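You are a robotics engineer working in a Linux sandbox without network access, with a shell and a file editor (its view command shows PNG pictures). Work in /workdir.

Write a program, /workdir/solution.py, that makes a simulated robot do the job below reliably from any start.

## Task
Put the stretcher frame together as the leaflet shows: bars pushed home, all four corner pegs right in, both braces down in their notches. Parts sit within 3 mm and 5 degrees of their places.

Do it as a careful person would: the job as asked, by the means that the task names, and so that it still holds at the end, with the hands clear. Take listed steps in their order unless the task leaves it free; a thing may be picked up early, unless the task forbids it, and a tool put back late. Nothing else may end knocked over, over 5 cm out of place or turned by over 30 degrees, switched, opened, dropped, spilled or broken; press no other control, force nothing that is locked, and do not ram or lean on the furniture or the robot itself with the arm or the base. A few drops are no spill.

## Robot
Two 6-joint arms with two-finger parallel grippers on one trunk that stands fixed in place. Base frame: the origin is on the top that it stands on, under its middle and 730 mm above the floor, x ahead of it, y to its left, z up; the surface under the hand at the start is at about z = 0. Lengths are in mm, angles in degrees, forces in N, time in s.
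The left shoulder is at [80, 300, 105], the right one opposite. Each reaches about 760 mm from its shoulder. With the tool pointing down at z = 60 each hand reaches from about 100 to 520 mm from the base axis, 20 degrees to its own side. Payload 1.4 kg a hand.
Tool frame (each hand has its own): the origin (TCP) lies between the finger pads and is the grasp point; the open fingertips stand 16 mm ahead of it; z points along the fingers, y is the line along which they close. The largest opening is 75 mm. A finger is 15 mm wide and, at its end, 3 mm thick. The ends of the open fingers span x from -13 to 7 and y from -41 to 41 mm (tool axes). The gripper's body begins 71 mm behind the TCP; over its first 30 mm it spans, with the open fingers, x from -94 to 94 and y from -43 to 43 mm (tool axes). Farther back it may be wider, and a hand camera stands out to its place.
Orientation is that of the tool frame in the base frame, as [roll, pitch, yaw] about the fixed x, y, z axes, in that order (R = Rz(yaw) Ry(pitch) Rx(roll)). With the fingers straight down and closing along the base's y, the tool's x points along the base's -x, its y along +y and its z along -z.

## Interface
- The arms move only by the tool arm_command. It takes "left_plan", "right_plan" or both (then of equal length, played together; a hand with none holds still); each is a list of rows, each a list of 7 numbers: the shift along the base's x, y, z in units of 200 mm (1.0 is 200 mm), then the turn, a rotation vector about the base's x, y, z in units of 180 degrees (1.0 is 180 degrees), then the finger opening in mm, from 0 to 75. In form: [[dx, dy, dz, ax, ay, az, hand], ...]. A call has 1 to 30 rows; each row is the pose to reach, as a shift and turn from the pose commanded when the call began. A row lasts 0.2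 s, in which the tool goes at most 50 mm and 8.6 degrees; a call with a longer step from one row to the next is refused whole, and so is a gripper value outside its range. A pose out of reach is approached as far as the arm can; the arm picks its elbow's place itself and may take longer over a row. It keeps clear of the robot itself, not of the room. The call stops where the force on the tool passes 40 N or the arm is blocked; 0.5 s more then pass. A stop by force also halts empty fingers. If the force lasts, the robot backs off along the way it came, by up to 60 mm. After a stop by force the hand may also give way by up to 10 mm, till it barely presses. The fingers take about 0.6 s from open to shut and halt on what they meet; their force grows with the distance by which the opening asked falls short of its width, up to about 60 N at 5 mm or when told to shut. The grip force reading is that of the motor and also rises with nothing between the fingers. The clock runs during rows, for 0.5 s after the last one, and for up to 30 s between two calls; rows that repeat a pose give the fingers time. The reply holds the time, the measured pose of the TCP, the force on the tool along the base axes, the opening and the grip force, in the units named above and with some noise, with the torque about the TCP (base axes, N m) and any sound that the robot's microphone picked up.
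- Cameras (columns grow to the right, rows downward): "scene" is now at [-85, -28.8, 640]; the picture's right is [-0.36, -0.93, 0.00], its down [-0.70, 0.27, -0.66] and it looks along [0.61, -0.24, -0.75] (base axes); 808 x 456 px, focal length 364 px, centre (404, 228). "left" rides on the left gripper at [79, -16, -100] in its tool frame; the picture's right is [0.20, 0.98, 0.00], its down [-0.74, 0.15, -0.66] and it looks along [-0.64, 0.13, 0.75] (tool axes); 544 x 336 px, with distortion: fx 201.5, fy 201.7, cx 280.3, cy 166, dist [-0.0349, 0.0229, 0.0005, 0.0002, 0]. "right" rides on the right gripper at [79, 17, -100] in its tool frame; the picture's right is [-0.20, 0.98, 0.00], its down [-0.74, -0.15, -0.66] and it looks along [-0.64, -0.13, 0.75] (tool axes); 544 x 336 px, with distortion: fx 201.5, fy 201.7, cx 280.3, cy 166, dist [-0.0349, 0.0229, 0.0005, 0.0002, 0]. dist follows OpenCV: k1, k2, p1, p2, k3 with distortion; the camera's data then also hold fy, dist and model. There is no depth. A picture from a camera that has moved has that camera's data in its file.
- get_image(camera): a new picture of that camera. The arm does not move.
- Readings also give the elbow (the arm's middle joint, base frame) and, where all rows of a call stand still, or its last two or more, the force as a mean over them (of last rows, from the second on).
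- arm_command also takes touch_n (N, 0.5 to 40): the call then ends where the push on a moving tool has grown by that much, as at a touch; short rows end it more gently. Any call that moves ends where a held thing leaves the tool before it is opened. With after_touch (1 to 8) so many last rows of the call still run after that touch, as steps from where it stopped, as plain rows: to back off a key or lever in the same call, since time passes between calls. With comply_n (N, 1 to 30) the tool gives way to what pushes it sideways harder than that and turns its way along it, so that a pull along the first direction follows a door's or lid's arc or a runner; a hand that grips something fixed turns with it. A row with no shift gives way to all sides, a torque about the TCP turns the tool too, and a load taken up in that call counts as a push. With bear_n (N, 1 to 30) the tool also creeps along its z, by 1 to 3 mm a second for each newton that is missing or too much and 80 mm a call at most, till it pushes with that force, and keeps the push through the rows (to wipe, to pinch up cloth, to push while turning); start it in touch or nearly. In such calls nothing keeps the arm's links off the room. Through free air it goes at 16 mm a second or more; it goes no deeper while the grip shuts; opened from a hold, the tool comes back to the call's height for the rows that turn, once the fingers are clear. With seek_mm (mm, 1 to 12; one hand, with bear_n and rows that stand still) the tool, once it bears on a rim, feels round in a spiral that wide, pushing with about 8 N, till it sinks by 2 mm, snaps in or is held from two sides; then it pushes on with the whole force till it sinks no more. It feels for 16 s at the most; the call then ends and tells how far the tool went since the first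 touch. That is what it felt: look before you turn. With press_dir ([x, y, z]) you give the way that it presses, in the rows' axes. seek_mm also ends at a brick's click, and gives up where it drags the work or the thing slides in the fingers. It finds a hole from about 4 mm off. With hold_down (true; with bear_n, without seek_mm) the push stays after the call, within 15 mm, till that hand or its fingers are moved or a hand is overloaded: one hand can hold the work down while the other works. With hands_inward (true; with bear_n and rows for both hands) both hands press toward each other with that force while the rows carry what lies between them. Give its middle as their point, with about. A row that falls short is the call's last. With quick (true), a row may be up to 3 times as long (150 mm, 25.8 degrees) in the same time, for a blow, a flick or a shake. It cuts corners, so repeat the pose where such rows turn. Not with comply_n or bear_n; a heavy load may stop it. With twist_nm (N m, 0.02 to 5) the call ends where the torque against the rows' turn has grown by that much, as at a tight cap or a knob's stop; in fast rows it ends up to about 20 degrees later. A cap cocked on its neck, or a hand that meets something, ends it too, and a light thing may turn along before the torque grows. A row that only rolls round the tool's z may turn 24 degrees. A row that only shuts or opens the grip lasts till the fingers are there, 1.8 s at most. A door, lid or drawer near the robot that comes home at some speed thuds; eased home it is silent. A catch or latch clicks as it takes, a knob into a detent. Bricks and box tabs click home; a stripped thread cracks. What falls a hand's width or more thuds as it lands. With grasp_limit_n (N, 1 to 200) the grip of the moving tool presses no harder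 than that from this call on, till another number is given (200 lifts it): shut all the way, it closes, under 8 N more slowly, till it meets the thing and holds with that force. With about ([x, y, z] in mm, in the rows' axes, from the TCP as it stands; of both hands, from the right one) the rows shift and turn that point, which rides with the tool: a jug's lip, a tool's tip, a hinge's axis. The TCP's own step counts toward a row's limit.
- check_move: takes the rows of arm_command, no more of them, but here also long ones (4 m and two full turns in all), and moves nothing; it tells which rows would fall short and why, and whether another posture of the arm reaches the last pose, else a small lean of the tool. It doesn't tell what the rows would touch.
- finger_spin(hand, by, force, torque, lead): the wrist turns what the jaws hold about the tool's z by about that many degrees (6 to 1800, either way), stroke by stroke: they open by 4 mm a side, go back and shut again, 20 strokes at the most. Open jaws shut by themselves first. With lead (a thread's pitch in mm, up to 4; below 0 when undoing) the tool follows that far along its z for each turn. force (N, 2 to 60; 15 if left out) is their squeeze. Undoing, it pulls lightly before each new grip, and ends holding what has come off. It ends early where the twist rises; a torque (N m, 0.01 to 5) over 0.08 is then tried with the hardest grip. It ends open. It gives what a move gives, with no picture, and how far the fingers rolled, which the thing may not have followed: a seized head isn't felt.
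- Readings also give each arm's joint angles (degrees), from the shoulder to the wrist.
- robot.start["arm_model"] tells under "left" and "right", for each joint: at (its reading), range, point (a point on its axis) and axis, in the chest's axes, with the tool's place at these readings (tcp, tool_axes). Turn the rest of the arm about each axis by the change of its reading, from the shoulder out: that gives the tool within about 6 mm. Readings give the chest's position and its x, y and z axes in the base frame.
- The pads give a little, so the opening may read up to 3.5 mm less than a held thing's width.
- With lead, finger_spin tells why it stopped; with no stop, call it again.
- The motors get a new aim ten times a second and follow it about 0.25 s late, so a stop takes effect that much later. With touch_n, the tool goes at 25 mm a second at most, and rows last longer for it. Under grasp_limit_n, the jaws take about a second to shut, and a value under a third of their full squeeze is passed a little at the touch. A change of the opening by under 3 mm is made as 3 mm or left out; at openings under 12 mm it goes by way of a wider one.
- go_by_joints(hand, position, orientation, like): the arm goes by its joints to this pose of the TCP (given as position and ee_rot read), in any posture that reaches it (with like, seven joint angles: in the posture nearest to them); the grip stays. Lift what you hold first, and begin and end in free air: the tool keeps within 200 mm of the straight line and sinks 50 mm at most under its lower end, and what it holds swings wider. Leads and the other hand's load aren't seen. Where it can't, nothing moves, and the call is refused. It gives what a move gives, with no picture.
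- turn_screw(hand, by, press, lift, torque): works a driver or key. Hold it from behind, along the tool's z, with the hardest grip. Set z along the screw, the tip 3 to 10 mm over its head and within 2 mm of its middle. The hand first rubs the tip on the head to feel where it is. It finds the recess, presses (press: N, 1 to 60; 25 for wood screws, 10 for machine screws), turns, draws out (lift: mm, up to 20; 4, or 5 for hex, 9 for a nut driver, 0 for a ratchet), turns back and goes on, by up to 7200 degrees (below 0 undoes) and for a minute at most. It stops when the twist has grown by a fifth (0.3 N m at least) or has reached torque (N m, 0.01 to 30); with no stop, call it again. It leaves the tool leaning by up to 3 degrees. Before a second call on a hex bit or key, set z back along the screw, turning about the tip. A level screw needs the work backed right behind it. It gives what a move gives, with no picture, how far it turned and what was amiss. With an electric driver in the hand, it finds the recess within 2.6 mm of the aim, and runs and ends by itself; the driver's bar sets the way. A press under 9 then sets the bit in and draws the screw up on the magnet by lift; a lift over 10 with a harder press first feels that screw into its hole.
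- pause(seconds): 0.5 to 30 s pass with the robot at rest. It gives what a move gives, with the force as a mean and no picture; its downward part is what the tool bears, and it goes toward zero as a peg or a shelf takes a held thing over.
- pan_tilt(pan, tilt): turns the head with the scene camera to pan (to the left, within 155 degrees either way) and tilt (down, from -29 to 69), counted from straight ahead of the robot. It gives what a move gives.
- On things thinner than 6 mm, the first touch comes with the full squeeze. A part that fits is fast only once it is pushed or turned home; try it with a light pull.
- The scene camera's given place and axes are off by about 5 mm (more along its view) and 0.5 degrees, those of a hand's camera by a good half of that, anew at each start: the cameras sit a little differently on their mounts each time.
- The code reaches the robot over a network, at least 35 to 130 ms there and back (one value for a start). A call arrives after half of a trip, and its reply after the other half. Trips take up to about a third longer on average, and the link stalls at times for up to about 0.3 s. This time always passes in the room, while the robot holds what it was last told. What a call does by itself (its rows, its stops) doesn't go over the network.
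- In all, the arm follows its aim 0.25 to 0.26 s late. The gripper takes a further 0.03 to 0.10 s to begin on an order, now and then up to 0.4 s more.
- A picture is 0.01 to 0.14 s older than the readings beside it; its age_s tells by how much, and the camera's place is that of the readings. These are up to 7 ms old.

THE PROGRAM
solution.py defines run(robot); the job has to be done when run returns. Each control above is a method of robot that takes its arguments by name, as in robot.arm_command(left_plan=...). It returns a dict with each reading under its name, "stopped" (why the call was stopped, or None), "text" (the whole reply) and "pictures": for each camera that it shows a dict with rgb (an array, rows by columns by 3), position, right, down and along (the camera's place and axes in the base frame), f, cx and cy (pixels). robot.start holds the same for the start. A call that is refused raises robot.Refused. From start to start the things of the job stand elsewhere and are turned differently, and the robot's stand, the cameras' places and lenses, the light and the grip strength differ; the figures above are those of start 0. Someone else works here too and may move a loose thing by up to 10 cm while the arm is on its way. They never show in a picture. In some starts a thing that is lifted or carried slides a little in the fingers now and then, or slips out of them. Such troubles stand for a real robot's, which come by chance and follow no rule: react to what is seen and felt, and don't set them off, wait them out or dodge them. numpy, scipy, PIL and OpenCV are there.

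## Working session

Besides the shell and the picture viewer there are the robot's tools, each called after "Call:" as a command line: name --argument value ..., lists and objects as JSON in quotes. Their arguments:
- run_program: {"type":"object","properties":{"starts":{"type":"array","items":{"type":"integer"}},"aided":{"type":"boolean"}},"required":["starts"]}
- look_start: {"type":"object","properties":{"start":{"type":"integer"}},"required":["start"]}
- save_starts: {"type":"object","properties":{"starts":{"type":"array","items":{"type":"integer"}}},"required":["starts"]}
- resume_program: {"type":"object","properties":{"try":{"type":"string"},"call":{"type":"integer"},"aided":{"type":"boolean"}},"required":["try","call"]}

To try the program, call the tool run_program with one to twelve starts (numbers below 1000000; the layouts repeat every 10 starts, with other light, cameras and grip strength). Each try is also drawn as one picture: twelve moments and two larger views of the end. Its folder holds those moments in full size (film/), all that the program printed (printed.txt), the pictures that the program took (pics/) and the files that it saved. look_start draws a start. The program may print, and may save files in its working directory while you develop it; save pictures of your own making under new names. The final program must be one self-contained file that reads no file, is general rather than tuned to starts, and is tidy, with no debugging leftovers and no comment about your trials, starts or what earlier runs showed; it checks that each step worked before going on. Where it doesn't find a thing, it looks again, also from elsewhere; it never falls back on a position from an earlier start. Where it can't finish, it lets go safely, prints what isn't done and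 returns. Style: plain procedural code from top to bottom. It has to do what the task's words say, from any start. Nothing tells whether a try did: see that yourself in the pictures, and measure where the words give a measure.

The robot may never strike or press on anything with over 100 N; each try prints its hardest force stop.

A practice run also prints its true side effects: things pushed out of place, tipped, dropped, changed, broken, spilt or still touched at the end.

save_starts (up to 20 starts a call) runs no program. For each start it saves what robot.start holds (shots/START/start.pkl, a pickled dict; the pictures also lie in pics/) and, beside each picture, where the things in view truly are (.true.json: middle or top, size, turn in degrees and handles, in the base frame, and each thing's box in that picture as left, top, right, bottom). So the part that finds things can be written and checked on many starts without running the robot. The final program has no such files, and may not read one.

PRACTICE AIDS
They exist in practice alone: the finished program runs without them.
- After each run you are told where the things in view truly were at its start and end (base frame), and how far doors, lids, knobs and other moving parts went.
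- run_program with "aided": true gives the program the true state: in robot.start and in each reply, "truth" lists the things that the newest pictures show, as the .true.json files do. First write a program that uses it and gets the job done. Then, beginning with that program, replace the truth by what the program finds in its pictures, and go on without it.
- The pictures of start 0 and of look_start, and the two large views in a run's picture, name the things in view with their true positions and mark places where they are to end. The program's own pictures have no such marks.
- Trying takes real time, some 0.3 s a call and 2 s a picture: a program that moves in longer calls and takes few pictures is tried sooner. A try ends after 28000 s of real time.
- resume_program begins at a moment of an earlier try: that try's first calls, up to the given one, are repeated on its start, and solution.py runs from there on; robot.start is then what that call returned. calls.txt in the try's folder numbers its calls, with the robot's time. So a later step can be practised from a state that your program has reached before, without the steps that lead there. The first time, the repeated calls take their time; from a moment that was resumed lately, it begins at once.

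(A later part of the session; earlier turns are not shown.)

View /workdir/tmp/m.png

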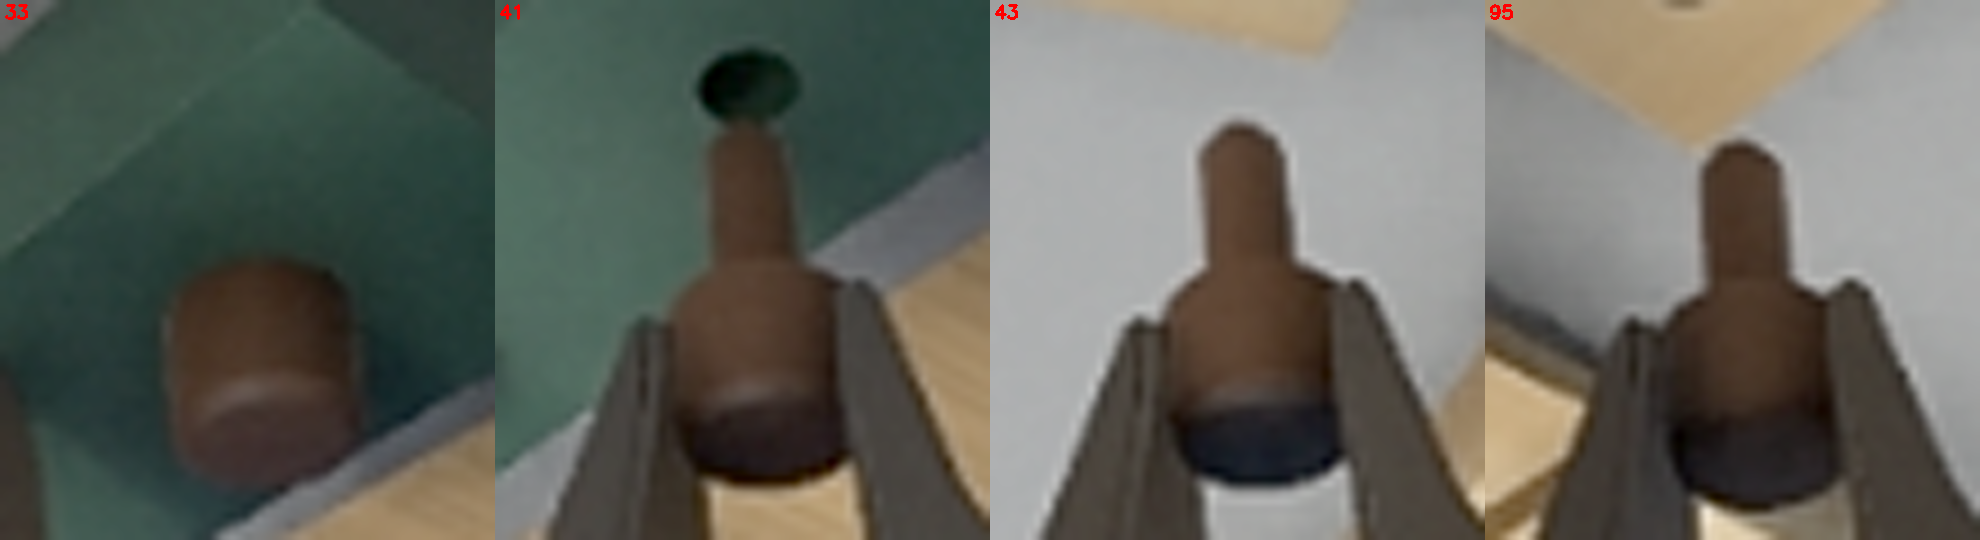

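```bash
cd /workdir && ls -la . src dev runs && wc -l src/* dev/* && cat src/10_geom.py src/20_models.py
```

```text
.:
total 88
drwxr-xr-x  9 agent agent  4096 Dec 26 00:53 .
drwxr-xr-x 22 root  root   4096 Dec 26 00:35 ..
drwxr-xr-x  2 agent agent  4096 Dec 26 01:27 dev
drwxr-xr-x  2 agent agent  4096 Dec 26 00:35 pics
drwxr-xr-x 15 agent agent  4096 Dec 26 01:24 runs
drwxr-xr-x 22 agent agent  4096 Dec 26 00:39 shots
-rw-r--r--  1 agent agent 49180 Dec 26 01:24 solution.py
drwxr-xr-x  2 agent agent  4096 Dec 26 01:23 src
drwxr-xr-x  3 agent agent  4096 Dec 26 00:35 start0
drwxr-xr-x  2 agent agent  4096 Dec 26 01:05 tmp

dev:
total 100
drwxr-xr-x 2 agent agent 4096 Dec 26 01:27 .
drwxr-xr-x 9 agent agent 4096 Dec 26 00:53 ..
-rw-r--r-- 1 agent agent  418 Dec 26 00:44 crop.py
-rw-r--r-- 1 agent agent 2282 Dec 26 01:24 dbg.py
-rw-r--r-- 1 agent agent 1652 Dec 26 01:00 dv.py
-rw-r--r-- 1 agent agent 2651 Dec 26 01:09 e1.py
-rw-r--r-- 1 agent agent 2534 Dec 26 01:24 e2.py
-rw-r--r-- 1 agent agent  688 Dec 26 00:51 grid.py
-rw-r--r-- 1 agent agent 1905 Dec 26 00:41 kin.py
-rw-r--r-- 1 agent agent  554 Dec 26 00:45 logw.py
-rw-r--r-- 1 agent agent  531 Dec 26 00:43 mont.py
-rw-r--r-- 1 agent agent  575 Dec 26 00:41 t1.py
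-rw-r--r-- 1 agent agent  934 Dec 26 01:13 t10.py
-rw-r--r-- 1 agent agent 1299 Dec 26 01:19 t11.py
-rw-r--r-- 1 agent agent  694 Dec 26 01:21 t12.py
-rw-r--r-- 1 agent agent 1103 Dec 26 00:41 t2.py
-rw-r--r-- 1 agent agent 1016 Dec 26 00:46 t3.py
-rw-r--r-- 1 agent agent 1881 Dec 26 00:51 t4.py
-rw-r--r-- 1 agent agent 1015 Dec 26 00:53 t5.py
-rw-r--r-- 1 agent agent 2896 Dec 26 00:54 t6.py
-rw-r--r-- 1 agent agent 3163 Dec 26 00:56 t7.py
-rw-r--r-- 1 agent agent 1150 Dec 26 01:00 t7a.py
-rw-r--r-- 1 agent agent  489 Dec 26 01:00 t8.py
-rw-r--r-- 1 agent agent  413 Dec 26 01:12 t9.py
-rw-r--r-- 1 agent agent  628 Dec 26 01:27 zoom.py

runs:
total 60
drwxr-xr-x 15 agent agent 4096 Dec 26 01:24 .
drwxr-xr-x  9 agent agent 4096 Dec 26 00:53 ..
drwxr-xr-x  3 agent agent 4096 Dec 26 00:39 002_start4
drwxr-xr-x  4 agent agent 4096 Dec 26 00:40 003_start0
drwxr-xr-x  4 agent agent 4096 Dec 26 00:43 004_start0
drwxr-xr-x  4 agent agent 4096 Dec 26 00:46 005_start4
drwxr-xr-x  4 agent agent 4096 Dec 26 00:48 006_start4
drwxr-xr-x  4 agent agent 4096 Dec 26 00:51 007_start18
drwxr-xr-x  4 agent agent 4096 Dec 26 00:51 007_start4
drwxr-xr-x  5 agent agent 4096 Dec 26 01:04 008_start0
drwxr-xr-x  5 agent agent 4096 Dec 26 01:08 009_start0
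drwxr-xr-x  5 agent agent 4096 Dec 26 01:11 010_start0
drwxr-xr-x  5 agent agent 4096 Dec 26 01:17 011_start1
drwxr-xr-x  5 agent agent 4096 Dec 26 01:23 012_start1
drwxr-xr-x  5 agent agent 4096 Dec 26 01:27 013_start1

src:
total 68
drwxr-xr-x 2 agent agent  4096 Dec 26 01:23 .
drwxr-xr-x 9 agent agent  4096 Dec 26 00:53 ..
-rw-r--r-- 1 agent agent  1540 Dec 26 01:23 10_geom.py
-rw-r--r-- 1 agent agent  4847 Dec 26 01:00 20_models.py
-rw-r--r-- 1 agent agent 12312 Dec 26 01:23 30_vision.py
-rw-r--r-- 1 agent agent  3027 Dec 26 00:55 35_fingers.py
-rw-r--r-- 1 agent agent 10384 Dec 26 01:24 40_arm.py
-rw-r--r-- 1 agent agent  6062 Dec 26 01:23 45_search.py
-rw-r--r-- 1 agent agent  3835 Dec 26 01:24 50_look.py
-rw-r--r-- 1 agent agent  2357 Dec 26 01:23 60_hand.py
   70 src/10_geom.py
   76 src/20_models.py
  230 src/30_vision.py
   52 src/35_fingers.py
  232 src/40_arm.py
  111 src/45_search.py
   79 src/50_look.py
   68 src/60_hand.py
   11 dev/crop.py
   39 dev/dbg.py
   27 dev/dv.py
   45 dev/e1.py
   44 dev/e2.py
   12 dev/grid.py
   41 dev/kin.py
   16 dev/logw.py
   12 dev/mont.py
   15 dev/t1.py
   15 dev/t10.py
   23 dev/t11.py
   14 dev/t12.py
   21 dev/t2.py
   21 dev/t3.py
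   28 dev/t4.py
   16 dev/t5.py
   54 dev/t6.py
   51 dev/t7.py
   19 dev/t7a.py
   10 dev/t8.py
    7 dev/t9.py
   12 dev/zoom.py
 1471 total
import time
from types import SimpleNamespace

import cv2
import numpy as np
from scipy.spatial.transform import Rotation

X, Y, Z = np.eye(3)


# ---------------------------------------------------------------- poses

def pose(position=(0, 0, 0), rotation=np.eye(3)):
    T = np.eye(4)
    T[:3, :3], T[:3, 3] = rotation, position
    return T


def turn(axis, degrees):
    return cv2.Rodrigues(np.radians(degrees) * np.asarray(axis, float))[0]


def rotvec(R):
    """The rotation vector of R, in degrees."""
    return np.degrees(Rotation.from_matrix(R).as_rotvec())


def inverse(T):
    return pose(-T[:3, :3].T @ T[:3, 3], T[:3, :3].T)


def place_of(T, points):
    return np.asarray(points, float) @ T[:3, :3].T + T[:3, 3]


def nudged(T, step, pivot=None):
    """T shifted by step[:3] (mm) and turned by step[3:] (degrees) about the pivot."""
    pivot = T[:3, 3] if pivot is None else pivot
    R = turn(step[3:], 1)
    return pose(pivot + R @ (T[:3, 3] - pivot) + step[:3], R @ T[:3, :3])


def lifted(T, mm):
    return pose(mm * Z) @ T


def gap(goal, T):
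    """The step that takes T to goal."""
    return np.r_[goal[:3, 3] - T[:3, 3], rotvec(goal[:3, :3] @ T[:3, :3].T)]


def yaw_of(T):
    return np.degrees(np.arctan2(T[1, 0], T[0, 0]))


def wrap(angle, period=360):
    return (angle + period / 2) % period - period / 2


def flat_pose(x, y, z, yaw):
    return pose((x, y, z), turn(Z, yaw))


def norm(v):
    return float(np.linalg.norm(v))


def unit(v):
    return v / np.linalg.norm(v, axis=-1, keepdims=True)


# ---------------------------------------------------------------- the parts' shapes
# A part's own frame: x along it, z up from its underside.

DIM = dict(slot0=7.1, slot1=14.0, slotx=114, notch=12.55, floor=9.5, hole=4.05, thole=3.8, ten0=6.9, ten1=13.5, tip=119.8,
           tipz=12.1, taper=4.0, chamfer=3.0, sh=84.0, lap=12.6, lapz=4.9, H=20.5, W=17.9, bh=10.3, bw=11.9, sb=119.2, lb=149.5,
           hh=22.5, hw=20.0, hl=100.3, head=7.25, headh=11.5, shank=3.5, L=150.0, hx=132.1, thx=102.05, tw=17.8, BL=440.0, BW=175.0, BH=12.0)

# Rough colours, as [log brightness, log red/blue, log green/red].
WOOD, BRACE, GREY = np.array([.15, .45, -.16]), np.array([-.05, .68, -.29]), np.array([0., 0, 0])
GREEN, BROWN, TABLE = np.array([-.65, -.22, .36]), np.array([-.8, .44, -.28]), np.array([-.1, .66, -.23])
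SHADE = np.array([-.65, .05, -.02])


def segment(a, b, spacing=1.0):
    """Points along an edge, as rows of [place, step to the next, number]."""
    a, b = np.array(a, float), np.array(b, float)
    n = max(1, int(norm(b - a) / spacing + .123) - 1)
    t = np.arange(1, n + 1)[:, None] / (n + 1)
    return np.c_[a + t * (b - a), np.tile((b - a) / (n + 1), (n, 1)), np.arange(n) - n // 2]


def circle(x, z, radius, n=32):
    a = np.arange(n) * 2 * np.pi / n
    c, s, zero = radius * np.cos(a), radius * np.sin(a), np.zeros(n)
    return np.c_[x + c, s, z + zero, -s * 2 * np.pi / n, c * 2 * np.pi / n, zero, np.arange(n) * 2]


def extruded(half_outline, half_width, spacing=1.0):
    """The edges of a part whose side view is this outline and its mirror image."""
    outline = list(half_outline) + [(-x, z) for x, z in reversed(half_outline)]
    edges = []
    for (x0, z0), (x1, z1) in zip(outline, outline[1:] + outline[:1]):
        edges.append(segment((x0, -half_width, z0), (x0, half_width, z0), spacing))
        edges += [segment((x0, y, z0), (x1, y, z1), spacing) for y in (-half_width, half_width)]
    return edges


def shape(colour, edges, slabs=(), holes=(), rods=(), side=None, slot=None):
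    """slabs: (x0, x1, half width, z0, z1), mirrored in x, as is the shaded slot; holes: (x, z, radius); rods: (radius, z0, z1)."""
    boxes = np.array([[(a, -y, z0), (b, y, z1)] for x0, x1, y, z0, z1 in slabs
                      for a, b in (((x0, x1), (-x1, -x0)) if x0 else ((-x1, x1),))])
    edges = edges + [circle(*hole) for hole in holes] + [circle(0, z, r) for r, z0, z1 in rods for z in (z0, z1)]
    return SimpleNamespace(colour=colour, side=colour + SHADE if side is None else side, edges=np.vstack(edges),
                           boxes=boxes, holes=holes, rods=rods, slot=slot)


def make_shapes(d):
    d = SimpleNamespace(**d)
    long_edges = extruded([(d.L, 0), (d.L, d.slot0), (d.slotx, d.slot0), (d.slotx, d.slot1), (d.L, d.slot1), (d.L, d.H),
                           (d.notch, d.H), (d.notch, d.floor)], d.W)
    short_edges = extruded([(d.sh, 0), (d.sh, d.H), (d.notch, d.H), (d.notch, d.floor)], d.W)
    for s in (-1, 1):
        short_edges += [segment((s * d.tip, -d.tw + d.chamfer, z), (s * d.tip, d.tw - d.chamfer, z)) for z in (d.tipz, d.H - d.tipz)]
        for z in (d.ten0, d.ten1):
            short_edges.append(segment((s * d.sh, -d.tw, z), (s * d.sh, d.tw, z)))
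            short_edges += [segment((s * d.sh, y, z), (s * (d.tip - d.taper), y, z)) for y in (-d.tw, d.tw)]
    return {
        "board": shape(GREY, extruded([(d.BL, 0), (d.BL, d.BH)], d.BW, 2), [(0, d.BL, d.BW, 0, d.BH)], side=TABLE + SHADE),
        "long bar": shape(WOOD, long_edges, [(0, d.L, d.W, 0, d.slot0), (0, d.slotx, d.W, d.slot0, d.floor), (d.notch, d.slotx, d.W, d.floor, d.slot1),
                                             (d.notch, d.L, d.W, d.slot1, d.H)], [(-d.hx, d.H, d.hole), (d.hx, d.H, d.hole)],
                          slot=(d.slotx - .1, d.L - .01, d.W - .01, d.slot0 - .01, d.slot1 + .01)),
        "short bar": shape(WOOD, short_edges, [(0, d.sh, d.W, 0, d.floor), (d.notch, d.sh, d.W, d.floor, d.H), (d.sh, d.tip - d.taper, d.tw, d.ten0, d.ten1),
                                               (d.sh, d.tip, d.tw - d.chamfer, d.H - d.tipz, d.tipz)],
                           [(-d.thx, d.ten1, d.thole), (d.thx, d.ten1, d.thole)]),
        "short brace": shape(BRACE, extruded([(d.sb, 0), (d.sb, d.bh), (d.lap, d.bh), (d.lap, d.lapz)], d.bw),
                             [(0, d.sb, d.bw, 0, d.lapz), (d.lap, d.sb, d.bw, d.lapz, d.bh)]),
        "long brace": shape(BRACE, extruded([(d.lap, d.lapz), (d.lap, 0), (d.lb, 0), (d.lb, d.bh)], d.bw),
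                            [(d.lap, d.lb, d.bw, 0, d.lapz), (0, d.lb, d.bw, d.lapz, d.bh)]),
        "holder": shape(GREEN, extruded([(d.hl, 0), (d.hl, d.hh)], d.hw), [(0, d.hl, d.hw, 0, d.hh)]),
        "peg": shape(BROWN, [], rods=[(d.head, 0, d.headh), (d.shank, -19, 0)], side=BROWN + SHADE),
    }


SHAPES = make_shapes(DIM)
```

```bash
cd /workdir && cat src/30_vision.py src/35_fingers.py
```

```text
# ---------------------------------------------------------------- fitting the shapes to a picture

COLOUR_SPREAD = np.array([.45, .1, .07])
GAMMA = 1.5


def camera_pose(picture):
    axes = np.c_[picture["right"], picture["down"], picture["along"]]
    return pose(picture["position"], Rotation.from_matrix(axes).as_matrix())


def make_view(picture, camera):
    rgb = picture["rgb"].astype(np.float32)
    r, g, b = np.log(np.moveaxis(rgb, 2, 0) + 8)
    return SimpleNamespace(rgb=rgb, light=(rgb / 255) ** GAMMA, tone=np.dstack([(r + g + b) / 3, r - b, g - r]), camera=camera, hidden=np.zeros(r.shape, np.uint8),
                           f=np.array([picture["f"], picture.get("fy", picture["f"])]), centre=np.array([picture["cx"], picture["cy"]]),
                           dist=np.array(picture.get("dist", np.zeros(5)), float))


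def project(view, points):
    """Pixels of points that are given in the camera's frame."""
    x, y = (points[:, :2] / np.maximum(points[:, 2:], 1)).T
    k1, k2, p1, p2, k3 = view.dist
    r2 = np.minimum(x * x + y * y, 6)
    k = 1 + r2 * (k1 + r2 * (k2 + r2 * k3))
    return view.centre + view.f * np.c_[x * k + 2 * p1 * x * y + p2 * (r2 + 2 * x * x), y * k + 2 * p2 * x * y + p1 * (r2 + 2 * y * y)]


def pixels_of(view, points):
    return project(view, place_of(inverse(view.camera), points))


def in_sight(view, pixels, border=2):
    h, w = view.hidden.shape
    u, v = np.round(np.clip(pixels, -1e4, 1e4)).astype(int).T
    inside = (u >= border) & (u < w - border) & (v >= border) & (v < h - border)
    return inside & (view.hidden[v.clip(0, h - 1), u.clip(0, w - 1)] == 0)


def cast(parts, origin, rays):
    """How far each ray goes (in ray lengths), and the colour that it should meet there."""
    depth = np.where(rays[:, 2] < -1e-6, -origin[2] / np.minimum(rays[:, 2], -1e-6), 1e9)
    colour = np.tile(TABLE, (len(rays), 1))
    for part in parts:
        form, back = SHAPES[part.kind], inverse(part.pose)
        o, d = place_of(back, origin), rays @ back[:3, :3].T + 1e-12
        up = part.pose[2, :3]
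        for low, high in form.boxes:
            a, b = (low - o) / d, (high - o) / d
            enter = np.minimum(a, b)
            t = enter.max(1)
            hit = np.flatnonzero((t < np.maximum(a, b).min(1)) & (t > 0) & (t < depth))
            depth[hit] = t[hit]
            colour[hit] = np.where(np.abs(up[enter[hit].argmax(1)])[:, None] > .7, form.colour, form.side)
            p = o + t[hit, None] * d[hit]
            for x, z, radius in form.holes:
                colour[hit[(np.hypot(p[:, 0] - x, p[:, 1]) < radius) & (np.abs(p[:, 2] - z) < .01)]] = form.colour + 2 * SHADE
            if form.slot:
                x0, x1, y, z0, z1 = form.slot
                colour[hit[((np.abs(p) > (x0, -1, z0)) & (np.abs(p) < (x1, y, z1))).all(1)]] = form.colour + 2 * SHADE
        for radius, z0, z1 in form.rods:
            a, b = (d[:, :2] ** 2).sum(1), d[:, :2] @ o[:2]
            root = np.sqrt(np.maximum(b * b - a * (o[:2] @ o[:2] - radius ** 2), 0))
            ends = (np.array([[z0], [z1]]) - o[2]) / d[:, 2]
            t = np.maximum((-b - root) / a, ends.min(0))
            hit = np.flatnonzero((t < np.minimum((-b + root) / a, ends.max(0))) & (t > 0) & (t < depth))
            depth[hit] = t[hit]
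            colour[hit] = np.where((t == ends.min(0))[hit, None], form.colour, form.side)
    return depth, colour


def outline_of(part, eye):
    """A part's edge points in its own frame; a rod's flanks depend on where it is seen from."""
    form = SHAPES[part.kind]
    flank = unit(np.cross(Z, place_of(inverse(part.pose), eye)) + 1e-9)
    return np.vstack([form.edges] + [segment(s * r * flank + z0 * Z, s * r * flank + z1 * Z)
                                     for r, z0, z1 in form.rods for s in (-1, 1)])


def thin_out(view, points, steps, numbers, spacing):
    """Of edge points in the camera's frame, those in sight about `spacing` pixels apart; with their pixels and normals."""
    pixels = project(view, points)
    along = project(view, points + steps) - pixels
    length = np.linalg.norm(along, axis=1) + 1e-6
    every = 2 ** np.round(np.log2(spacing / length)).clip(0, 6)
    keep = np.flatnonzero((points[:, 2] > 20) & (numbers % every == 0) & in_sight(view, pixels))
    return keep, pixels[keep], along[keep, ::-1] * (1, -1) / length[keep, None]


def edge_samples(view, parts, spacing, outlines_only):
    """The edge points that should show in the picture, and the change of colour to expect across each."""
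    eye, back = view.camera[:3, 3], inverse(view.camera)
    rows = [outline_of(part, eye) for part in parts]
    owner = np.concatenate([np.full(len(r), i) for i, r in enumerate(rows)])
    points = np.vstack([place_of(back @ part.pose, r[:, :3]) for part, r in zip(parts, rows)])
    steps = np.vstack([r[:, 3:6] @ (back @ part.pose)[:3, :3].T for part, r in zip(parts, rows)])
    rows = np.vstack(rows)
    keep, pixels, normals = thin_out(view, points, steps, rows[:, 6], spacing)
    points, owner, crosswise = points[keep], owner[keep], np.abs(unit(rows[keep, 3:6])[:, 0]) < .8
    across = np.c_[normals / view.f, np.zeros(len(keep))]
    rays = np.vstack([points / points[:, 2:] + k * across for k in (0, -.6, .6, -2.2, 2.2)])
    depth, colour = cast(parts, eye, rays @ view.camera[:3, :3].T)
    colour = colour.reshape(5, -1, 3)
    change = (colour[2] - colour[1]) / COLOUR_SPREAD
    usable = (depth[:len(keep)] > points[:, 2] - 1) & (np.linalg.norm(change, axis=1) > .8)
    lone = (colour[1] == colour[3]).all(1) & (colour[2] == colour[4]).all(1)
    usable &= (place_of(view.camera, points)[:, 0] < parts[0].pose[0, 3] + 150) | (owner > 0)
    if outlines_only:
        change = (colour[4] - colour[3]) / COLOUR_SPREAD
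        usable &= np.linalg.norm(change[:, 1:], axis=1) > 2.5
        change[:, 0] = 0
    else:
        usable &= lone | (np.linalg.norm(change[:, 1:], axis=1) > 2.5)
    change = change[usable]
    return SimpleNamespace(points=points[usable], owner=owner[usable], pixels=pixels[usable], normals=normals[usable],
                           crosswise=crosswise[usable], weight=np.where(lone, 1, .15)[usable], probe=change / COLOUR_SPREAD / (change ** 2).sum(1, keepdims=True))


def profiles(image, samples, offsets):
    """The picture's values along each sample's normal, smoothed along the edge."""
    line = samples.pixels[:, None] + offsets[None, :, None] * samples.normals[:, None]
    along = (samples.normals[:, ::-1] * (1, -1))[:, None]
    return sum(cv2.remap(image, (line + k * along).astype(np.float32), None, cv2.INTER_LINEAR, borderMode=cv2.BORDER_REPLICATE)
               for k in (-1, 0, 1)) / 3


def edge_candidates(view, samples, reach, count):
    """Up to `count` offsets (pixels) along each normal at which the expected edge may lie, and how well each matches."""
    step, rows = .5, np.arange(len(samples.pixels))[:, None]
    offsets = np.arange(-reach - 3, reach + 3.1, step)
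    tone = np.einsum("nkc,nc->nk", profiles(view.tone, samples, offsets), samples.probe)
    rise = tone[:, 6:] - tone[:, :-6]
    middle = offsets[3:-3]
    free = in_sight(view, (samples.pixels[:, None] + middle[None, :, None] * samples.normals[:, None]).reshape(-1, 2))
    peaks = np.where((rise >= np.roll(rise, 1, 1)) & (rise > np.roll(rise, -1, 1)) & free.reshape(rise.shape), rise, 0)[:, 3:-3]
    best = np.argsort(-peaks, axis=1)[:, :count]
    match = np.clip((peaks[rows, best] - .12) / .35, 0, 1)
    rgb = profiles(view.light, samples, offsets)
    slope = rgb[:, 2:] - rgb[:, :-2]
    at = best + 6
    way = rgb[rows, at + 4] - rgb[rows, at - 4]
    near = at[..., None] + np.arange(-4, 5)
    steep = np.einsum("nckd,ncd->nck", slope[rows[..., None], near - 1], way)
    steep = np.maximum(steep - .4 * steep[..., 2:-2].max(2, keepdims=True), 0) * np.hanning(13)[2:-2] + 1e-12
    return (steep * offsets[near]).sum(2) / steep.sum(2), match


def pixel_motion(view, samples, pivots):
    """How far each sample moves along its normal per mm and per degree of a motion about its pivot."""
    p, n = samples.points, samples.normals * view.f
    pull = np.c_[n, -(n * p[:, :2]).sum(1) / p[:, 2]] / p[:, 2:] @ view.camera[:3, :3].T
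    return np.c_[pull, np.radians(np.cross(place_of(view.camera, p) - pivots, pull))]


def settle(motion, offsets, match, weight, information, pull, step, widths, noise):
    """The step that draws the samples to their candidates, as the window about each narrows."""
    for width in widths:
        likeness = match * np.exp(-.5 * ((offsets - (motion @ step)[:, None]) / width) ** 2)
        total = likeness.sum(1) + 1e-9
        w = weight * total / (total + .25) / max(noise, width) ** 2
        normal = information + motion.T @ (motion * w[:, None])
        step = np.linalg.solve(normal, pull + motion.T @ (w * (likeness * offsets).sum(1) / total))
    return step, normal


def agreement(motion, offsets, match, steps, width):
    shifts = (steps @ motion.T).astype(np.float32)
    return (match * np.maximum(1 - ((offsets - shifts[..., None]) / (2 * width)) ** 2, 0)).max(-1)


def fit(view, parts, camera_spread, pivot, wide=True):
    """Moves the camera and the parts, each within its spread, till their edges lie on the picture's.

    A part with `held` set rides with the camera. Leaves in each part how many edge points were in sight and what share matched."""
    n, random = len(parts), np.random.default_rng(0)
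    prior = np.zeros((6 * n + 6, 6 * n + 6))
    for i, spread in enumerate([part.spread for part in parts] + [camera_spread]):
        prior[6 * i:6 * i + 6, 6 * i:6 * i + 6] = np.linalg.inv(spread)
    moved = np.zeros(6 * n + 6)
    normal = prior
    for part in parts:
        part.seen, part.share = 0, 0.
    for spacing, reach, widths in [(12, 36, (4, 3, 2, 2))][:wide] + [(7, 9, (4, 3, 2.5, 2, 1.5, 1)), (4, 3, (1.5, 1, .8, .6, .6))]:
        samples = edge_samples(view, parts, spacing, reach > 20)
        if len(samples.owner) < 10:
            break
        offsets, match = edge_candidates(view, samples, reach, 4 if reach > 20 else 2)
        motion = np.zeros((len(offsets), n + 1, 6))
        centres = np.array([part.pose[:3, 3] for part in parts])
        motion[np.arange(len(offsets)), samples.owner] = pixel_motion(view, samples, centres[samples.owner])
        loose = np.array([not part.held for part in parts])[samples.owner]
        motion[:, n] = -pixel_motion(view, samples, pivot) * loose[:, None]
        motion = motion.reshape(len(offsets), -1)
        starts = [np.zeros(6 * n + 6)]
        if reach > 20:
            tries = random.multivariate_normal(np.zeros(len(prior)), np.linalg.inv(prior), 600, method="cholesky")
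            tries *= random.uniform(.2, 1.2, (600, 1))
            starts += list(tries[np.argsort(-agreement(motion, offsets, match, tries, 4).sum(1))[:7]])
        results = [settle(motion, offsets, match, samples.weight if reach < 20 else 1, prior, -prior @ moved, s, widths, .7) for s in starts]
        step, normal = max(results, key=lambda r: agreement(motion, offsets, match, r[0], 1.5).sum() - .5 * r[0] @ prior @ r[0])
        moved += step
        for i, part in enumerate(parts):
            part.pose = nudged(part.pose, step[6 * i:6 * i + 6])
            if part.held:
                part.pose = nudged(part.pose, step[-6:], pivot)
        view.camera = nudged(view.camera, step[-6:], pivot)
        good = agreement(motion, offsets, match, step, .6) > .3
        for i, part in enumerate(parts):
            weight = samples.weight * (samples.owner == i)
            across = weight * samples.crosswise
            part.seen, part.share = weight.sum(), min(weight @ good / max(weight.sum(), 1), (across @ good + 4) / (across.sum() + 4))
        view.debug = (samples, offsets, match, motion, step, good)
    spread = np.linalg.inv(normal)
    for i, part in enumerate(parts):
        part.spread = spread[6 * i:6 * i + 6, 6 * i:6 * i + 6]
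    return spread[-6:, -6:]


def spread_of(*sigmas):
    return np.diag(np.square(np.maximum(sigmas, 1e-3)))


def lying(mm, degrees):
    return spread_of(mm, mm, .05, .02, .02, degrees)


def new_part(name, kind, where, spread):
    return SimpleNamespace(name=name, kind=kind, pose=where, spread=spread, held=False, lost=False, seen=0, share=0.)


# ---------------------------------------------------------------- the fingers in their own camera's picture
# Points of a finger: x and z of the tool frame, y outward from its pad.

FINGER = np.array([(6.6, 24.6, -52), (7.2, 7.3, -11.7), (6.6, 2.8, 15.7), (6.6, .1, 15.7), (-5.5, -.35, 14.3), (-59.2, 2.8, -45)])
FINGER_ROOT = np.array([(7, 26, -52), (7, 24, -71), (7, 2, -71), (-59, 2, -71), (-59, 24, -71)])
GRIPPER_BODY = np.array([(x, y, z) for x, z in ((6, -63), (6, -110), (-60, -66), (-60, -110)) for y in (-45, 45)], float)


def finger_points(points, side, opening):
    return (points + (0, opening / 2, 0)) * (1, side, 1)


def hide_gripper(view, mount, opening, margin=5):
    """Marks the pixels that the gripper covers."""
    blocks = [finger_points(p, side, opening) for side in (-1, 1) for p in (FINGER[1:], np.vstack([FINGER[:2], FINGER[-1:], FINGER_ROOT]))]
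    for block in blocks + [GRIPPER_BODY]:
        corners = project(view, place_of(inverse(mount), block))
        cv2.fillConvexPoly(view.hidden, cv2.convexHull(np.round(corners * 8).astype(np.int32)), 1, shift=3)
    view.hidden = cv2.dilate(view.hidden, np.ones((margin, margin)))


def finger_samples(view, opening):
    """Points of the fingers' outline, where the picture should go from dark to light."""
    back, rows, inner = inverse(view.camera), [], []
    for side in (-1, 1):
        corners = finger_points(FINGER, side, opening)
        pad_shows = side * view.camera[1, 3] < opening / 2 - 3
        for i in (0, 1, 2, 3, 4) if pad_shows else (0, 1, 2):
            rows.append(segment(corners[i], corners[i + 1], .5))
            inner.append(np.tile(finger_points(np.array([0, 3, -10.]), side, opening), (len(rows[-1]), 1)))
    rows, inner = np.vstack(rows), np.vstack(inner)
    points = place_of(back, rows[:, :3])
    keep, pixels, normals = thin_out(view, points, rows[:, 3:6] @ back[:3, :3].T, rows[:, 6], 2)
    normals *= np.sign(((pixels - pixels_of(view, inner[keep])) * normals).sum(1, keepdims=True))
    keep, pixels, normals = (a[pixels[:, 1] < view.centre[1] + 75] for a in (keep, pixels, normals))
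    return SimpleNamespace(points=points[keep], pixels=pixels, normals=normals, probe=np.tile([1.2, 0, 0], (len(keep), 1)))


def fit_mount(picture, mount, opening):
    """Where the camera truly sits on the gripper, and the share of the fingers' outline that bears this out."""
    view, moved = make_view(picture, mount), np.zeros(6)
    prior = np.linalg.inv(spread_of(3, 3, 3, .35, .35, .35))
    for reach, widths in ((16, (10, 7, 5, 3, 2)), (5, (2, 1.5, 1)), (3, (1, .7, .7))):
        samples = finger_samples(view, opening)
        offsets, match = edge_candidates(view, samples, reach, 2)
        motion = -pixel_motion(view, samples, view.camera[:3, 3])
        step, _ = settle(motion, offsets, match, 1, prior, -prior @ moved, np.zeros(6), widths, .7)
        view.camera = nudged(view.camera, step)
        moved += step
    return view.camera, (agreement(motion, offsets, match, step, .6) > .3).mean()
```

```bash
cd /workdir && cat src/40_arm.py src/45_search.py
```

```text
# ---------------------------------------------------------------- the arms
# "Read" poses are those of the motors; "true" poses are those that the hand's camera shows.

JOINTS = [0, 1, 3, 4, 5, 6]
STIFFNESS = np.radians([80, 80, 80, 10, 10, 10]) * 1000  # N mm per degree
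DOWN = np.diag([-1., 1, -1])


class Trouble(Exception):
    """A step went wrong."""


def read_pose(reply, hand):
    return pose(reply[hand + "_position"], Rotation.from_euler("xyz", reply[hand + "_ee_rot"], degrees=True).as_matrix())


def new_arm(robot, hand):
    start = robot.start
    model, chest = start["arm_model"][hand], np.round(start["chest position"]) * Z
    pick = lambda key: np.array(model[key], float)[JOINTS]
    arm = SimpleNamespace(robot=robot, hand=hand, zero=pick("at"), limits=pick("range"), points=pick("point") + chest, axes=unit(pick("axis")),
                          tool=pose(model["tcp"] + chest, Rotation.from_matrix(np.transpose(model["tool_axes"])).as_matrix()),
                          lag=np.outer((1, -1), (.55, 1.15, 1., .85, .75, .8)), way=np.zeros(6), sightings=[], learned=None, load=None, in_hand=None,
                          grip=75., mount=inverse(read_pose(start, hand)) @ camera_pose(start["pictures"][hand]))
    take_reading(arm, start)
    arm.aim = arm.q.copy()
    return arm


def links(arm, q):
    """The tool's pose at these joint angles, and each joint's place and axis."""
    R, t, points, axes = np.eye(3), np.zeros(3), np.zeros((6, 3)), np.zeros((6, 3))
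    for i in range(6):
        points[i], axes[i] = R @ arm.points[i] + t, R @ arm.axes[i]
        R = R @ turn(arm.axes[i], q[i] - arm.zero[i])
        t = points[i] - R @ arm.points[i]
    return pose(t, R) @ arm.tool, points, axes


def forward(arm, q):
    """The tool's pose at these joint angles, and its motion (mm, degrees) per degree of each joint."""
    T, points, axes = links(arm, q)
    return T, np.vstack([np.radians(np.cross(axes, T[:3, 3] - points)).T, axes.T])


def joints_for(arm, goal, q=None):
    """The joint angles for a read pose, or None if it is beyond the arm's length."""
    if q is None:
        bearing = np.degrees(np.arctan2(*(goal[:2, 3] - arm.points[0, :2])[::-1])) * arm.axes[0, 2]
        q = np.array([bearing, 25, 85, 60, 90, 0])
        q[5] = yaw_of(inverse(forward(arm, q)[0]) @ goal) * np.sign(arm.axes[5] @ arm.tool[:3, 2])
    scale = np.array([1, 1, 1, 4, 4, 4])
    for _ in range(25):
        T, J = forward(arm, q)
        miss, J = gap(goal, T) * scale, J * scale[:, None]
        if norm(miss) < .01:
            return q
        step = np.linalg.solve(J.T @ J + .001 * np.eye(6), J.T @ miss)
        q = q + step * min(1, 20 / np.abs(step).max())
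    return None


def leeway(arm, q):
    """Degrees left to the nearest joint stop or to a stretched elbow."""
    return -1 if q is None else min((q - arm.limits[:, 0]).min(), (arm.limits[:, 1] - q).min(), q[2] - 22)


def take_reading(arm, reply):
    arm.read = read_pose(reply, arm.hand)
    angles = np.array(reply[arm.hand + "_joint angles"])[JOINTS]
    q = joints_for(arm, arm.read, angles)
    arm.q = angles if q is None else q
    arm.opening, arm.force = reply[arm.hand + "_opening"], np.array(reply[arm.hand + "_ft_force"])
    arm.reply = reply


# The difference between true and read poses is learned from the pictures, as a Gaussian process over postures and time.

def error_terms(arm, q):
    T, J = forward(arm, q)
    base = np.eye(6)
    base[:3, 3:] = np.radians(np.cross(np.eye(3), T[:3, 3] - arm.points[0])).T
    return np.c_[J * 1.5, base * (6, 6, 3, 1, 1, 1), np.kron(np.eye(2), T[:3, :3]) * (1, 1, 1, .4, .4, .4)], J


def error_covariance(a, b):
    """a, b: (joint angles, count of the sighting, fixed terms, Jacobians), each an array over sightings."""
    apart = (((a[0][:, None] - b[0][None]) * (1, 1, 1, 1, 1, .4)) ** 2).sum(2)
    drift = .5 ** 2 * np.exp(-apart / 5000) + .17 ** 2 * np.exp(-np.sqrt(apart) / 20 - np.abs(a[1][:, None] - b[1][None]) / 2)
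    rows = lambda terms: terms.reshape(6 * len(terms), -1)
    return rows(a[2]) @ rows(b[2]).T + np.kron(drift, np.ones((6, 6))) * (rows(a[3]) @ rows(b[3]).T)


def learn_error(arm, true, spread):
    count = arm.sightings[-1][1] + 1 if arm.sightings else 0
    arm.sightings = arm.sightings[-69:] + [(arm.q, count, *error_terms(arm, arm.q), gap(true, arm.read), spread)]
    columns = [np.array(c) for c in zip(*arm.sightings)]
    covariance = error_covariance(columns, columns)
    for i, noise in enumerate(columns[5]):
        covariance[6 * i:6 * i + 6, 6 * i:6 * i + 6] += noise + spread_of(.1, .1, .1, .04, .04, .04)
    arm.learned = columns, np.linalg.solve(covariance, columns[4].ravel()), covariance


def error_at(arm, q):
    if arm.learned is None:
        return np.zeros(6)
    columns, weights, _ = arm.learned
    here = [np.array([c]) for c in (q, columns[1][-1], *error_terms(arm, q))]
    return error_covariance(here, columns) @ weights


def error_spread(arm):
    """How unsure the tool's true pose is before the next sighting."""
    here = [np.array([c]) for c in (arm.q, arm.sightings[-1][1] + 1 if arm.sightings else 0, *error_terms(arm, arm.q))]
    spread = error_covariance(here, here)
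    if arm.learned is not None:
        link = error_covariance(here, arm.learned[0])
        spread = spread - link @ np.linalg.solve(arm.learned[2], link.T)
    return spread


def true_pose(arm):
    return nudged(arm.read, error_at(arm, arm.q))


def joints_for_true(arm, goal, q=None):
    for _ in range(2):
        rough = joints_for(arm, goal, q) if q is None else q
        q = None if rough is None else joints_for(arm, nudged(goal, -error_at(arm, rough)), rough)
        if q is None:
            return None
    return q


def send(arm, aims, rest=3):
    """Plays these joint aims, one a row, and holds the last for `rest` rows more."""
    rows, last = [], arm.aim
    for aim in aims:
        aim = np.clip(aim, arm.limits[:, 0] + .3, arm.limits[:, 1] - .3)
        step = gap(forward(arm, aim)[0], forward(arm, last)[0])
        count = int(max(norm(step[:3]) / 42, norm(step[3:]) / 7.5)) + 1
        rows += list(np.linspace(last, aim, count + 1)[1:])
        last = aim
    rows += [last] * rest
    for first in range(0, len(rows), 30):
        origin = forward(arm, arm.aim)[0]
        plan = [[*(gap(forward(arm, q)[0], origin) / (200, 200, 200, 180, 180, 180)).tolist(), arm.grip] for q in rows[first:first + 30]]
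        reply = arm.robot.arm_command(**{arm.hand + "_plan": plan})
        arm.aim = rows[first:first + 30][-1]
        take_reading(arm, reply)
        if reply["stopped"]:
            arm.aim = arm.q.copy()
            raise Trouble(f"the {arm.hand} arm stopped: {reply['stopped']}")


def lag_for(arm, way):
    return np.where(way > 0, arm.lag[0], np.where(way < 0, arm.lag[1], arm.aim - arm.q))


def follow(arm, path, free=True, rest=4):
    """Takes the joints along the path, aiming ahead of each by as much as its friction holds it back."""
    aims, turning_point, begin = [], arm.q.copy(), arm.q.copy()
    way = np.zeros(6)
    for q in path:
        goes = np.abs(q - turning_point) > np.where((q - turning_point) * way > 0, 0, .06)
        way = np.where(goes, np.sign(q - turning_point), way)
        turning_point = np.where(goes, q, turning_point)
        aims.append(turning_point + lag_for(arm, way))
    last_leg = path[-1] - (path[-6] if len(path) > 5 else begin)
    send(arm, aims, rest)
    arm.way = np.where(way != 0, way, arm.way)
    if free:
        for j in np.flatnonzero((last_leg * way > .5) & (np.abs(arm.q - path[-1]) < 1)):
            arm.lag[int(way[j] < 0), j] += .3 * (path[-1][j] - arm.q[j])


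def trim(arm, q, slack, point=(0, 0, 0), rounds=5):
    """Works the joints through their friction till a point of the tool is within `slack` (3 mm, 3 degrees) of where the angles q put it."""
    goal = forward(arm, q)[0] @ pose(point)
    for _ in range(rounds):
        miss = gap(goal, arm.read @ pose(point)) / slack
        if max(norm(miss[:3]), norm(miss[3:])) < 1 or np.abs(arm.aim - arm.q).max() > 3:
            return
        J = forward(arm, arm.q)[1]
        J[:3] += np.radians(np.cross(J[3:].T, arm.read[:3, :3] @ point)).T
        J /= np.array(slack)[:, None]
        best, step = np.inf, None
        for chosen in range(1, 64):
            used = (chosen >> np.arange(6)) & 1
            trial = np.linalg.solve((J * used).T @ (J * used) + .05 * np.eye(6), (J * used).T @ miss)
            unsure = np.array([.08, .13, .13, .08, .06, .08]) * used * np.where(trial * arm.way > 0, 1, 1.6)
            cost = ((miss - J @ trial) ** 2).sum() + ((J * unsure) ** 2).sum()
            if cost < best:
                best, step = cost, trial
        way = np.sign(step) * (np.abs(step) > .01)
        aim = np.where(way * arm.way >= 0, arm.aim + step, arm.q + step + .85 * lag_for(arm, way))
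        arm.way = np.where(way != 0, way, arm.way)
        send(arm, [(arm.aim + aim) / 2, aim], 3)


def glide(arm, goal, pace=8, free=True):
    """Takes the tool in a straight line to a true pose, `pace` mm a row; gives the joint angles that belong to it."""
    end = joints_for_true(arm, goal)
    if leeway(arm, end) < 0:
        raise Trouble(f"the arm can't reach {goal[:3, 3].round()}")
    last = forward(arm, end)[0]
    count = int(max(norm(last[:3, 3] - arm.read[:3, 3]), 3 * np.abs(end - arm.q).max()) / pace) + 1
    path = []
    for q, position in zip(np.linspace(arm.q, end, count + 1)[1:], np.linspace(arm.read[:3, 3], last[:3, 3], count + 1)[1:]):
        straight = joints_for(arm, pose(position, forward(arm, q)[0][:3, :3]), q)
        path.append(q if leeway(arm, straight) < 0 else straight)
    follow(arm, path, free)
    return end


def set_grip(arm, opening):
    if opening != arm.grip:
        arm.grip = float(opening)
        send(arm, [], 5)


def take_up_aim(arm):
    """Brings the arm's commanded pose, which no reading tells, to a known one just above where the tool is."""
    for rise in (6, 2, 0):
        T = lifted(arm.read, rise)
        q = joints_for(arm, T, arm.q)
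        if leeway(arm, q) > 0:
            angles = Rotation.from_matrix(T[:3, :3]).as_euler("xyz", degrees=True)
            take_reading(arm, arm.robot.go_by_joints(hand=arm.hand, position=T[:3, 3].tolist(), orientation=angles.tolist()))
            arm.aim = q
            return


# ---------------------------------------------------------------- searching pictures for the board and the parts

BOARD_TOP = 12.
SIZES = {"board": (880, 350, 0), "long bar": (300, 36, 20), "short bar": (240, 36, 20), "long brace": (299, 24, 10),
         "short brace": (238, 24, 10), "holder": (200, 40, 22)}


def scene_view(robot, arms):
    """A new picture of the head's camera, with the pixels that the arms cover marked."""
    picture = robot.get_image(camera="scene")["pictures"]["scene"]
    view = make_view(picture, camera_pose(picture))
    for arm in arms:
        tool, points, _ = links(arm, arm.q)
        chain = np.vstack([points[0] * (1, 1, 0), points[1:], place_of(tool, [(-30, 0, -85), (70, 0, -115), (-10, 0, -70), (0, 0, -15)])])
        if arm.load and arm.load.kind != "peg":
            chain = np.vstack([chain, place_of(tool @ arm.in_hand, [(-120, 0, 0), (120, 0, 0)])])
        for centre in place_of(inverse(view.camera), np.linspace(chain[:-1], chain[1:], 12).reshape(-1, 3)):
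            if centre[2] > 60:
                cv2.circle(view.hidden, project(view, centre[None])[0].astype(int).tolist(), int(56 * view.f[0] * norm(centre) / centre[2] ** 2), 1, -1)
    return view


def ground_grid(origin, half_x, half_y, cell):
    """Points of the plane z = 0 of a pose, as rows by columns by 3."""
    x, y = np.meshgrid(np.arange(-half_x, half_x + 1, cell), np.arange(-half_y, half_y + 1, cell))
    return place_of(origin, np.dstack([x, y, 0 * x]))


def tones_at(view, points):
    """The colours that the picture shows at a grid of points; not a number where they are out of sight."""
    local = place_of(inverse(view.camera), points.reshape(-1, 3))
    pixels = project(view, local)
    tone = cv2.remap(view.tone, pixels.reshape(*points.shape[:2], 2).astype(np.float32), None, cv2.INTER_LINEAR)
    tone[~(in_sight(view, pixels) & (local[:, 2] > 30)).reshape(points.shape[:2])] = np.nan
    return tone


def covers(part, points, margin=0):
    """Which points lie over or under the part."""
    local = np.abs(place_of(inverse(part.pose), points))
    length, width = SIZES.get(part.kind, (15, 15))[:2]
    return (local[..., 0] < length / 2 + margin) & (local[..., 1] < width / 2 + margin)


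def best_rectangle(evidence, grid, length, width, weights):
    """The score and flat pose of the best rectangle; `weights` tells what the evidence within each margin about it counts."""
    cell = norm(grid[0, 1] - grid[0, 0])
    middle = (np.array(evidence.shape[::-1]) - 1) / 2
    side = int(2 * norm(middle)) + 1
    size = lambda margin: tuple(2 * round((mm / 2 + margin) / cell) for mm in (length, width))
    total = lambda image, margin: cv2.boxFilter(image, -1, size(margin), normalize=False, borderType=cv2.BORDER_CONSTANT)
    best = (-np.inf, None, 0)
    for angle in np.arange(0, 180, 1.5):
        warp = cv2.getRotationMatrix2D(tuple(middle), angle, 1)
        warp[:, 2] += side / 2 - middle
        turned = cv2.warpAffine(evidence.astype(np.float32), warp, (side, side))
        _, score, _, at = cv2.minMaxLoc(sum(weight * total(turned, margin) for margin, weight in weights.items()))
        if score > best[0]:
            best = (score, cv2.invertAffineTransform(warp) @ (at[0] - .5, at[1] - .5, 1), angle)
    score, (column, row), angle = best
    across, down = grid[0, 1] - grid[0, 0], grid[1, 0] - grid[0, 0]
    return score * cell ** 2, flat_pose(*(grid[0, 0] + column * across + row * down), angle + np.degrees(np.arctan2(across[1], across[0])))


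def find_board(view):
    """The grey board on the wooden table, or None."""
    grid = ground_grid(pose((400, 0, BOARD_TOP)), 360, 960, 6)
    warmth = tones_at(view, grid)[..., 1]
    if np.isfinite(warmth).mean() < .1:
        return None
    evidence = np.nan_to_num(np.clip((np.nanpercentile(warmth[:, :70], 75) - .33 - warmth) / .12, -1, 1))
    _, where = best_rectangle(evidence, grid, *SIZES["board"][:2], {-24: -1, 0: 2, 24: -1})
    board = new_part("board", "board", flat_pose(*where[:2, 3], 0, wrap(yaw_of(where) - 90, 180) + 90), lying(12, 1.5))
    fit(view, [board], spread_of(.01, .01, 4, .3, .3, .01), view.camera[:3, 3])
    return board if board.seen > 60 and board.share > .5 else None


def evidence_of(kind, views, board, grid):
    """For each point of the grid: up to 1 where a part of this kind shows over it, down to -1 where none does."""
    total, on_board = np.zeros(grid.shape[:2]), covers(board, grid, -4)
    for view in views:
        low, high = (tones_at(view, grid + z * Z) for z in (2, SIZES[kind][2] - 1))
        ground = low[on_board & np.isfinite(low[..., 0])]
        if len(ground) < 500:
            continue
        grey = np.median(ground[ground[:, 1] < np.percentile(ground[:, 1], 70)], axis=0)
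        channel, step = (2, .14) if kind == "holder" else (1, .2)
        total += np.nan_to_num(np.clip((np.minimum(low, high)[..., channel] - grey[channel] - step) / step * 1.7, -1, 1))
    return np.clip(total, -1, 1) * (on_board | (kind == "holder"))


def search(views, board, known, kinds):
    """Rough poses of parts of these kinds, as (kind, pose, share of it that shows), apart from the parts that are known."""
    grid = ground_grid(lifted(board.pose, BOARD_TOP), 480, 210, 3)
    evidence = {kind: evidence_of(kind, views, board, grid) for kind in kinds}
    free, kinds, found = np.ones(grid.shape[:2]), list(kinds), []
    for part in known:
        free[covers(part, grid, 3) & (part.kind != "peg")] = 0
    best = {kind: (np.inf, None) for kind in kinds}
    while kinds:
        fresh = set()
        while (kind := max(kinds, key=lambda k: best[k][0])) not in fresh:
            best[kind] = best_rectangle(evidence[kind] * free, grid, *SIZES[kind][:2], {0: 1.5, 6: -.5})
            fresh.add(kind)
        inside = covers(SimpleNamespace(kind=kind, pose=best[kind][1]), grid)
        found.append((kind, best[kind][1], (evidence[kind] * free)[inside].mean()))
        free[cv2.dilate(inside.astype(np.uint8), np.ones((3, 3))) > 0] = 0
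        kinds.remove(kind)
    return found
```

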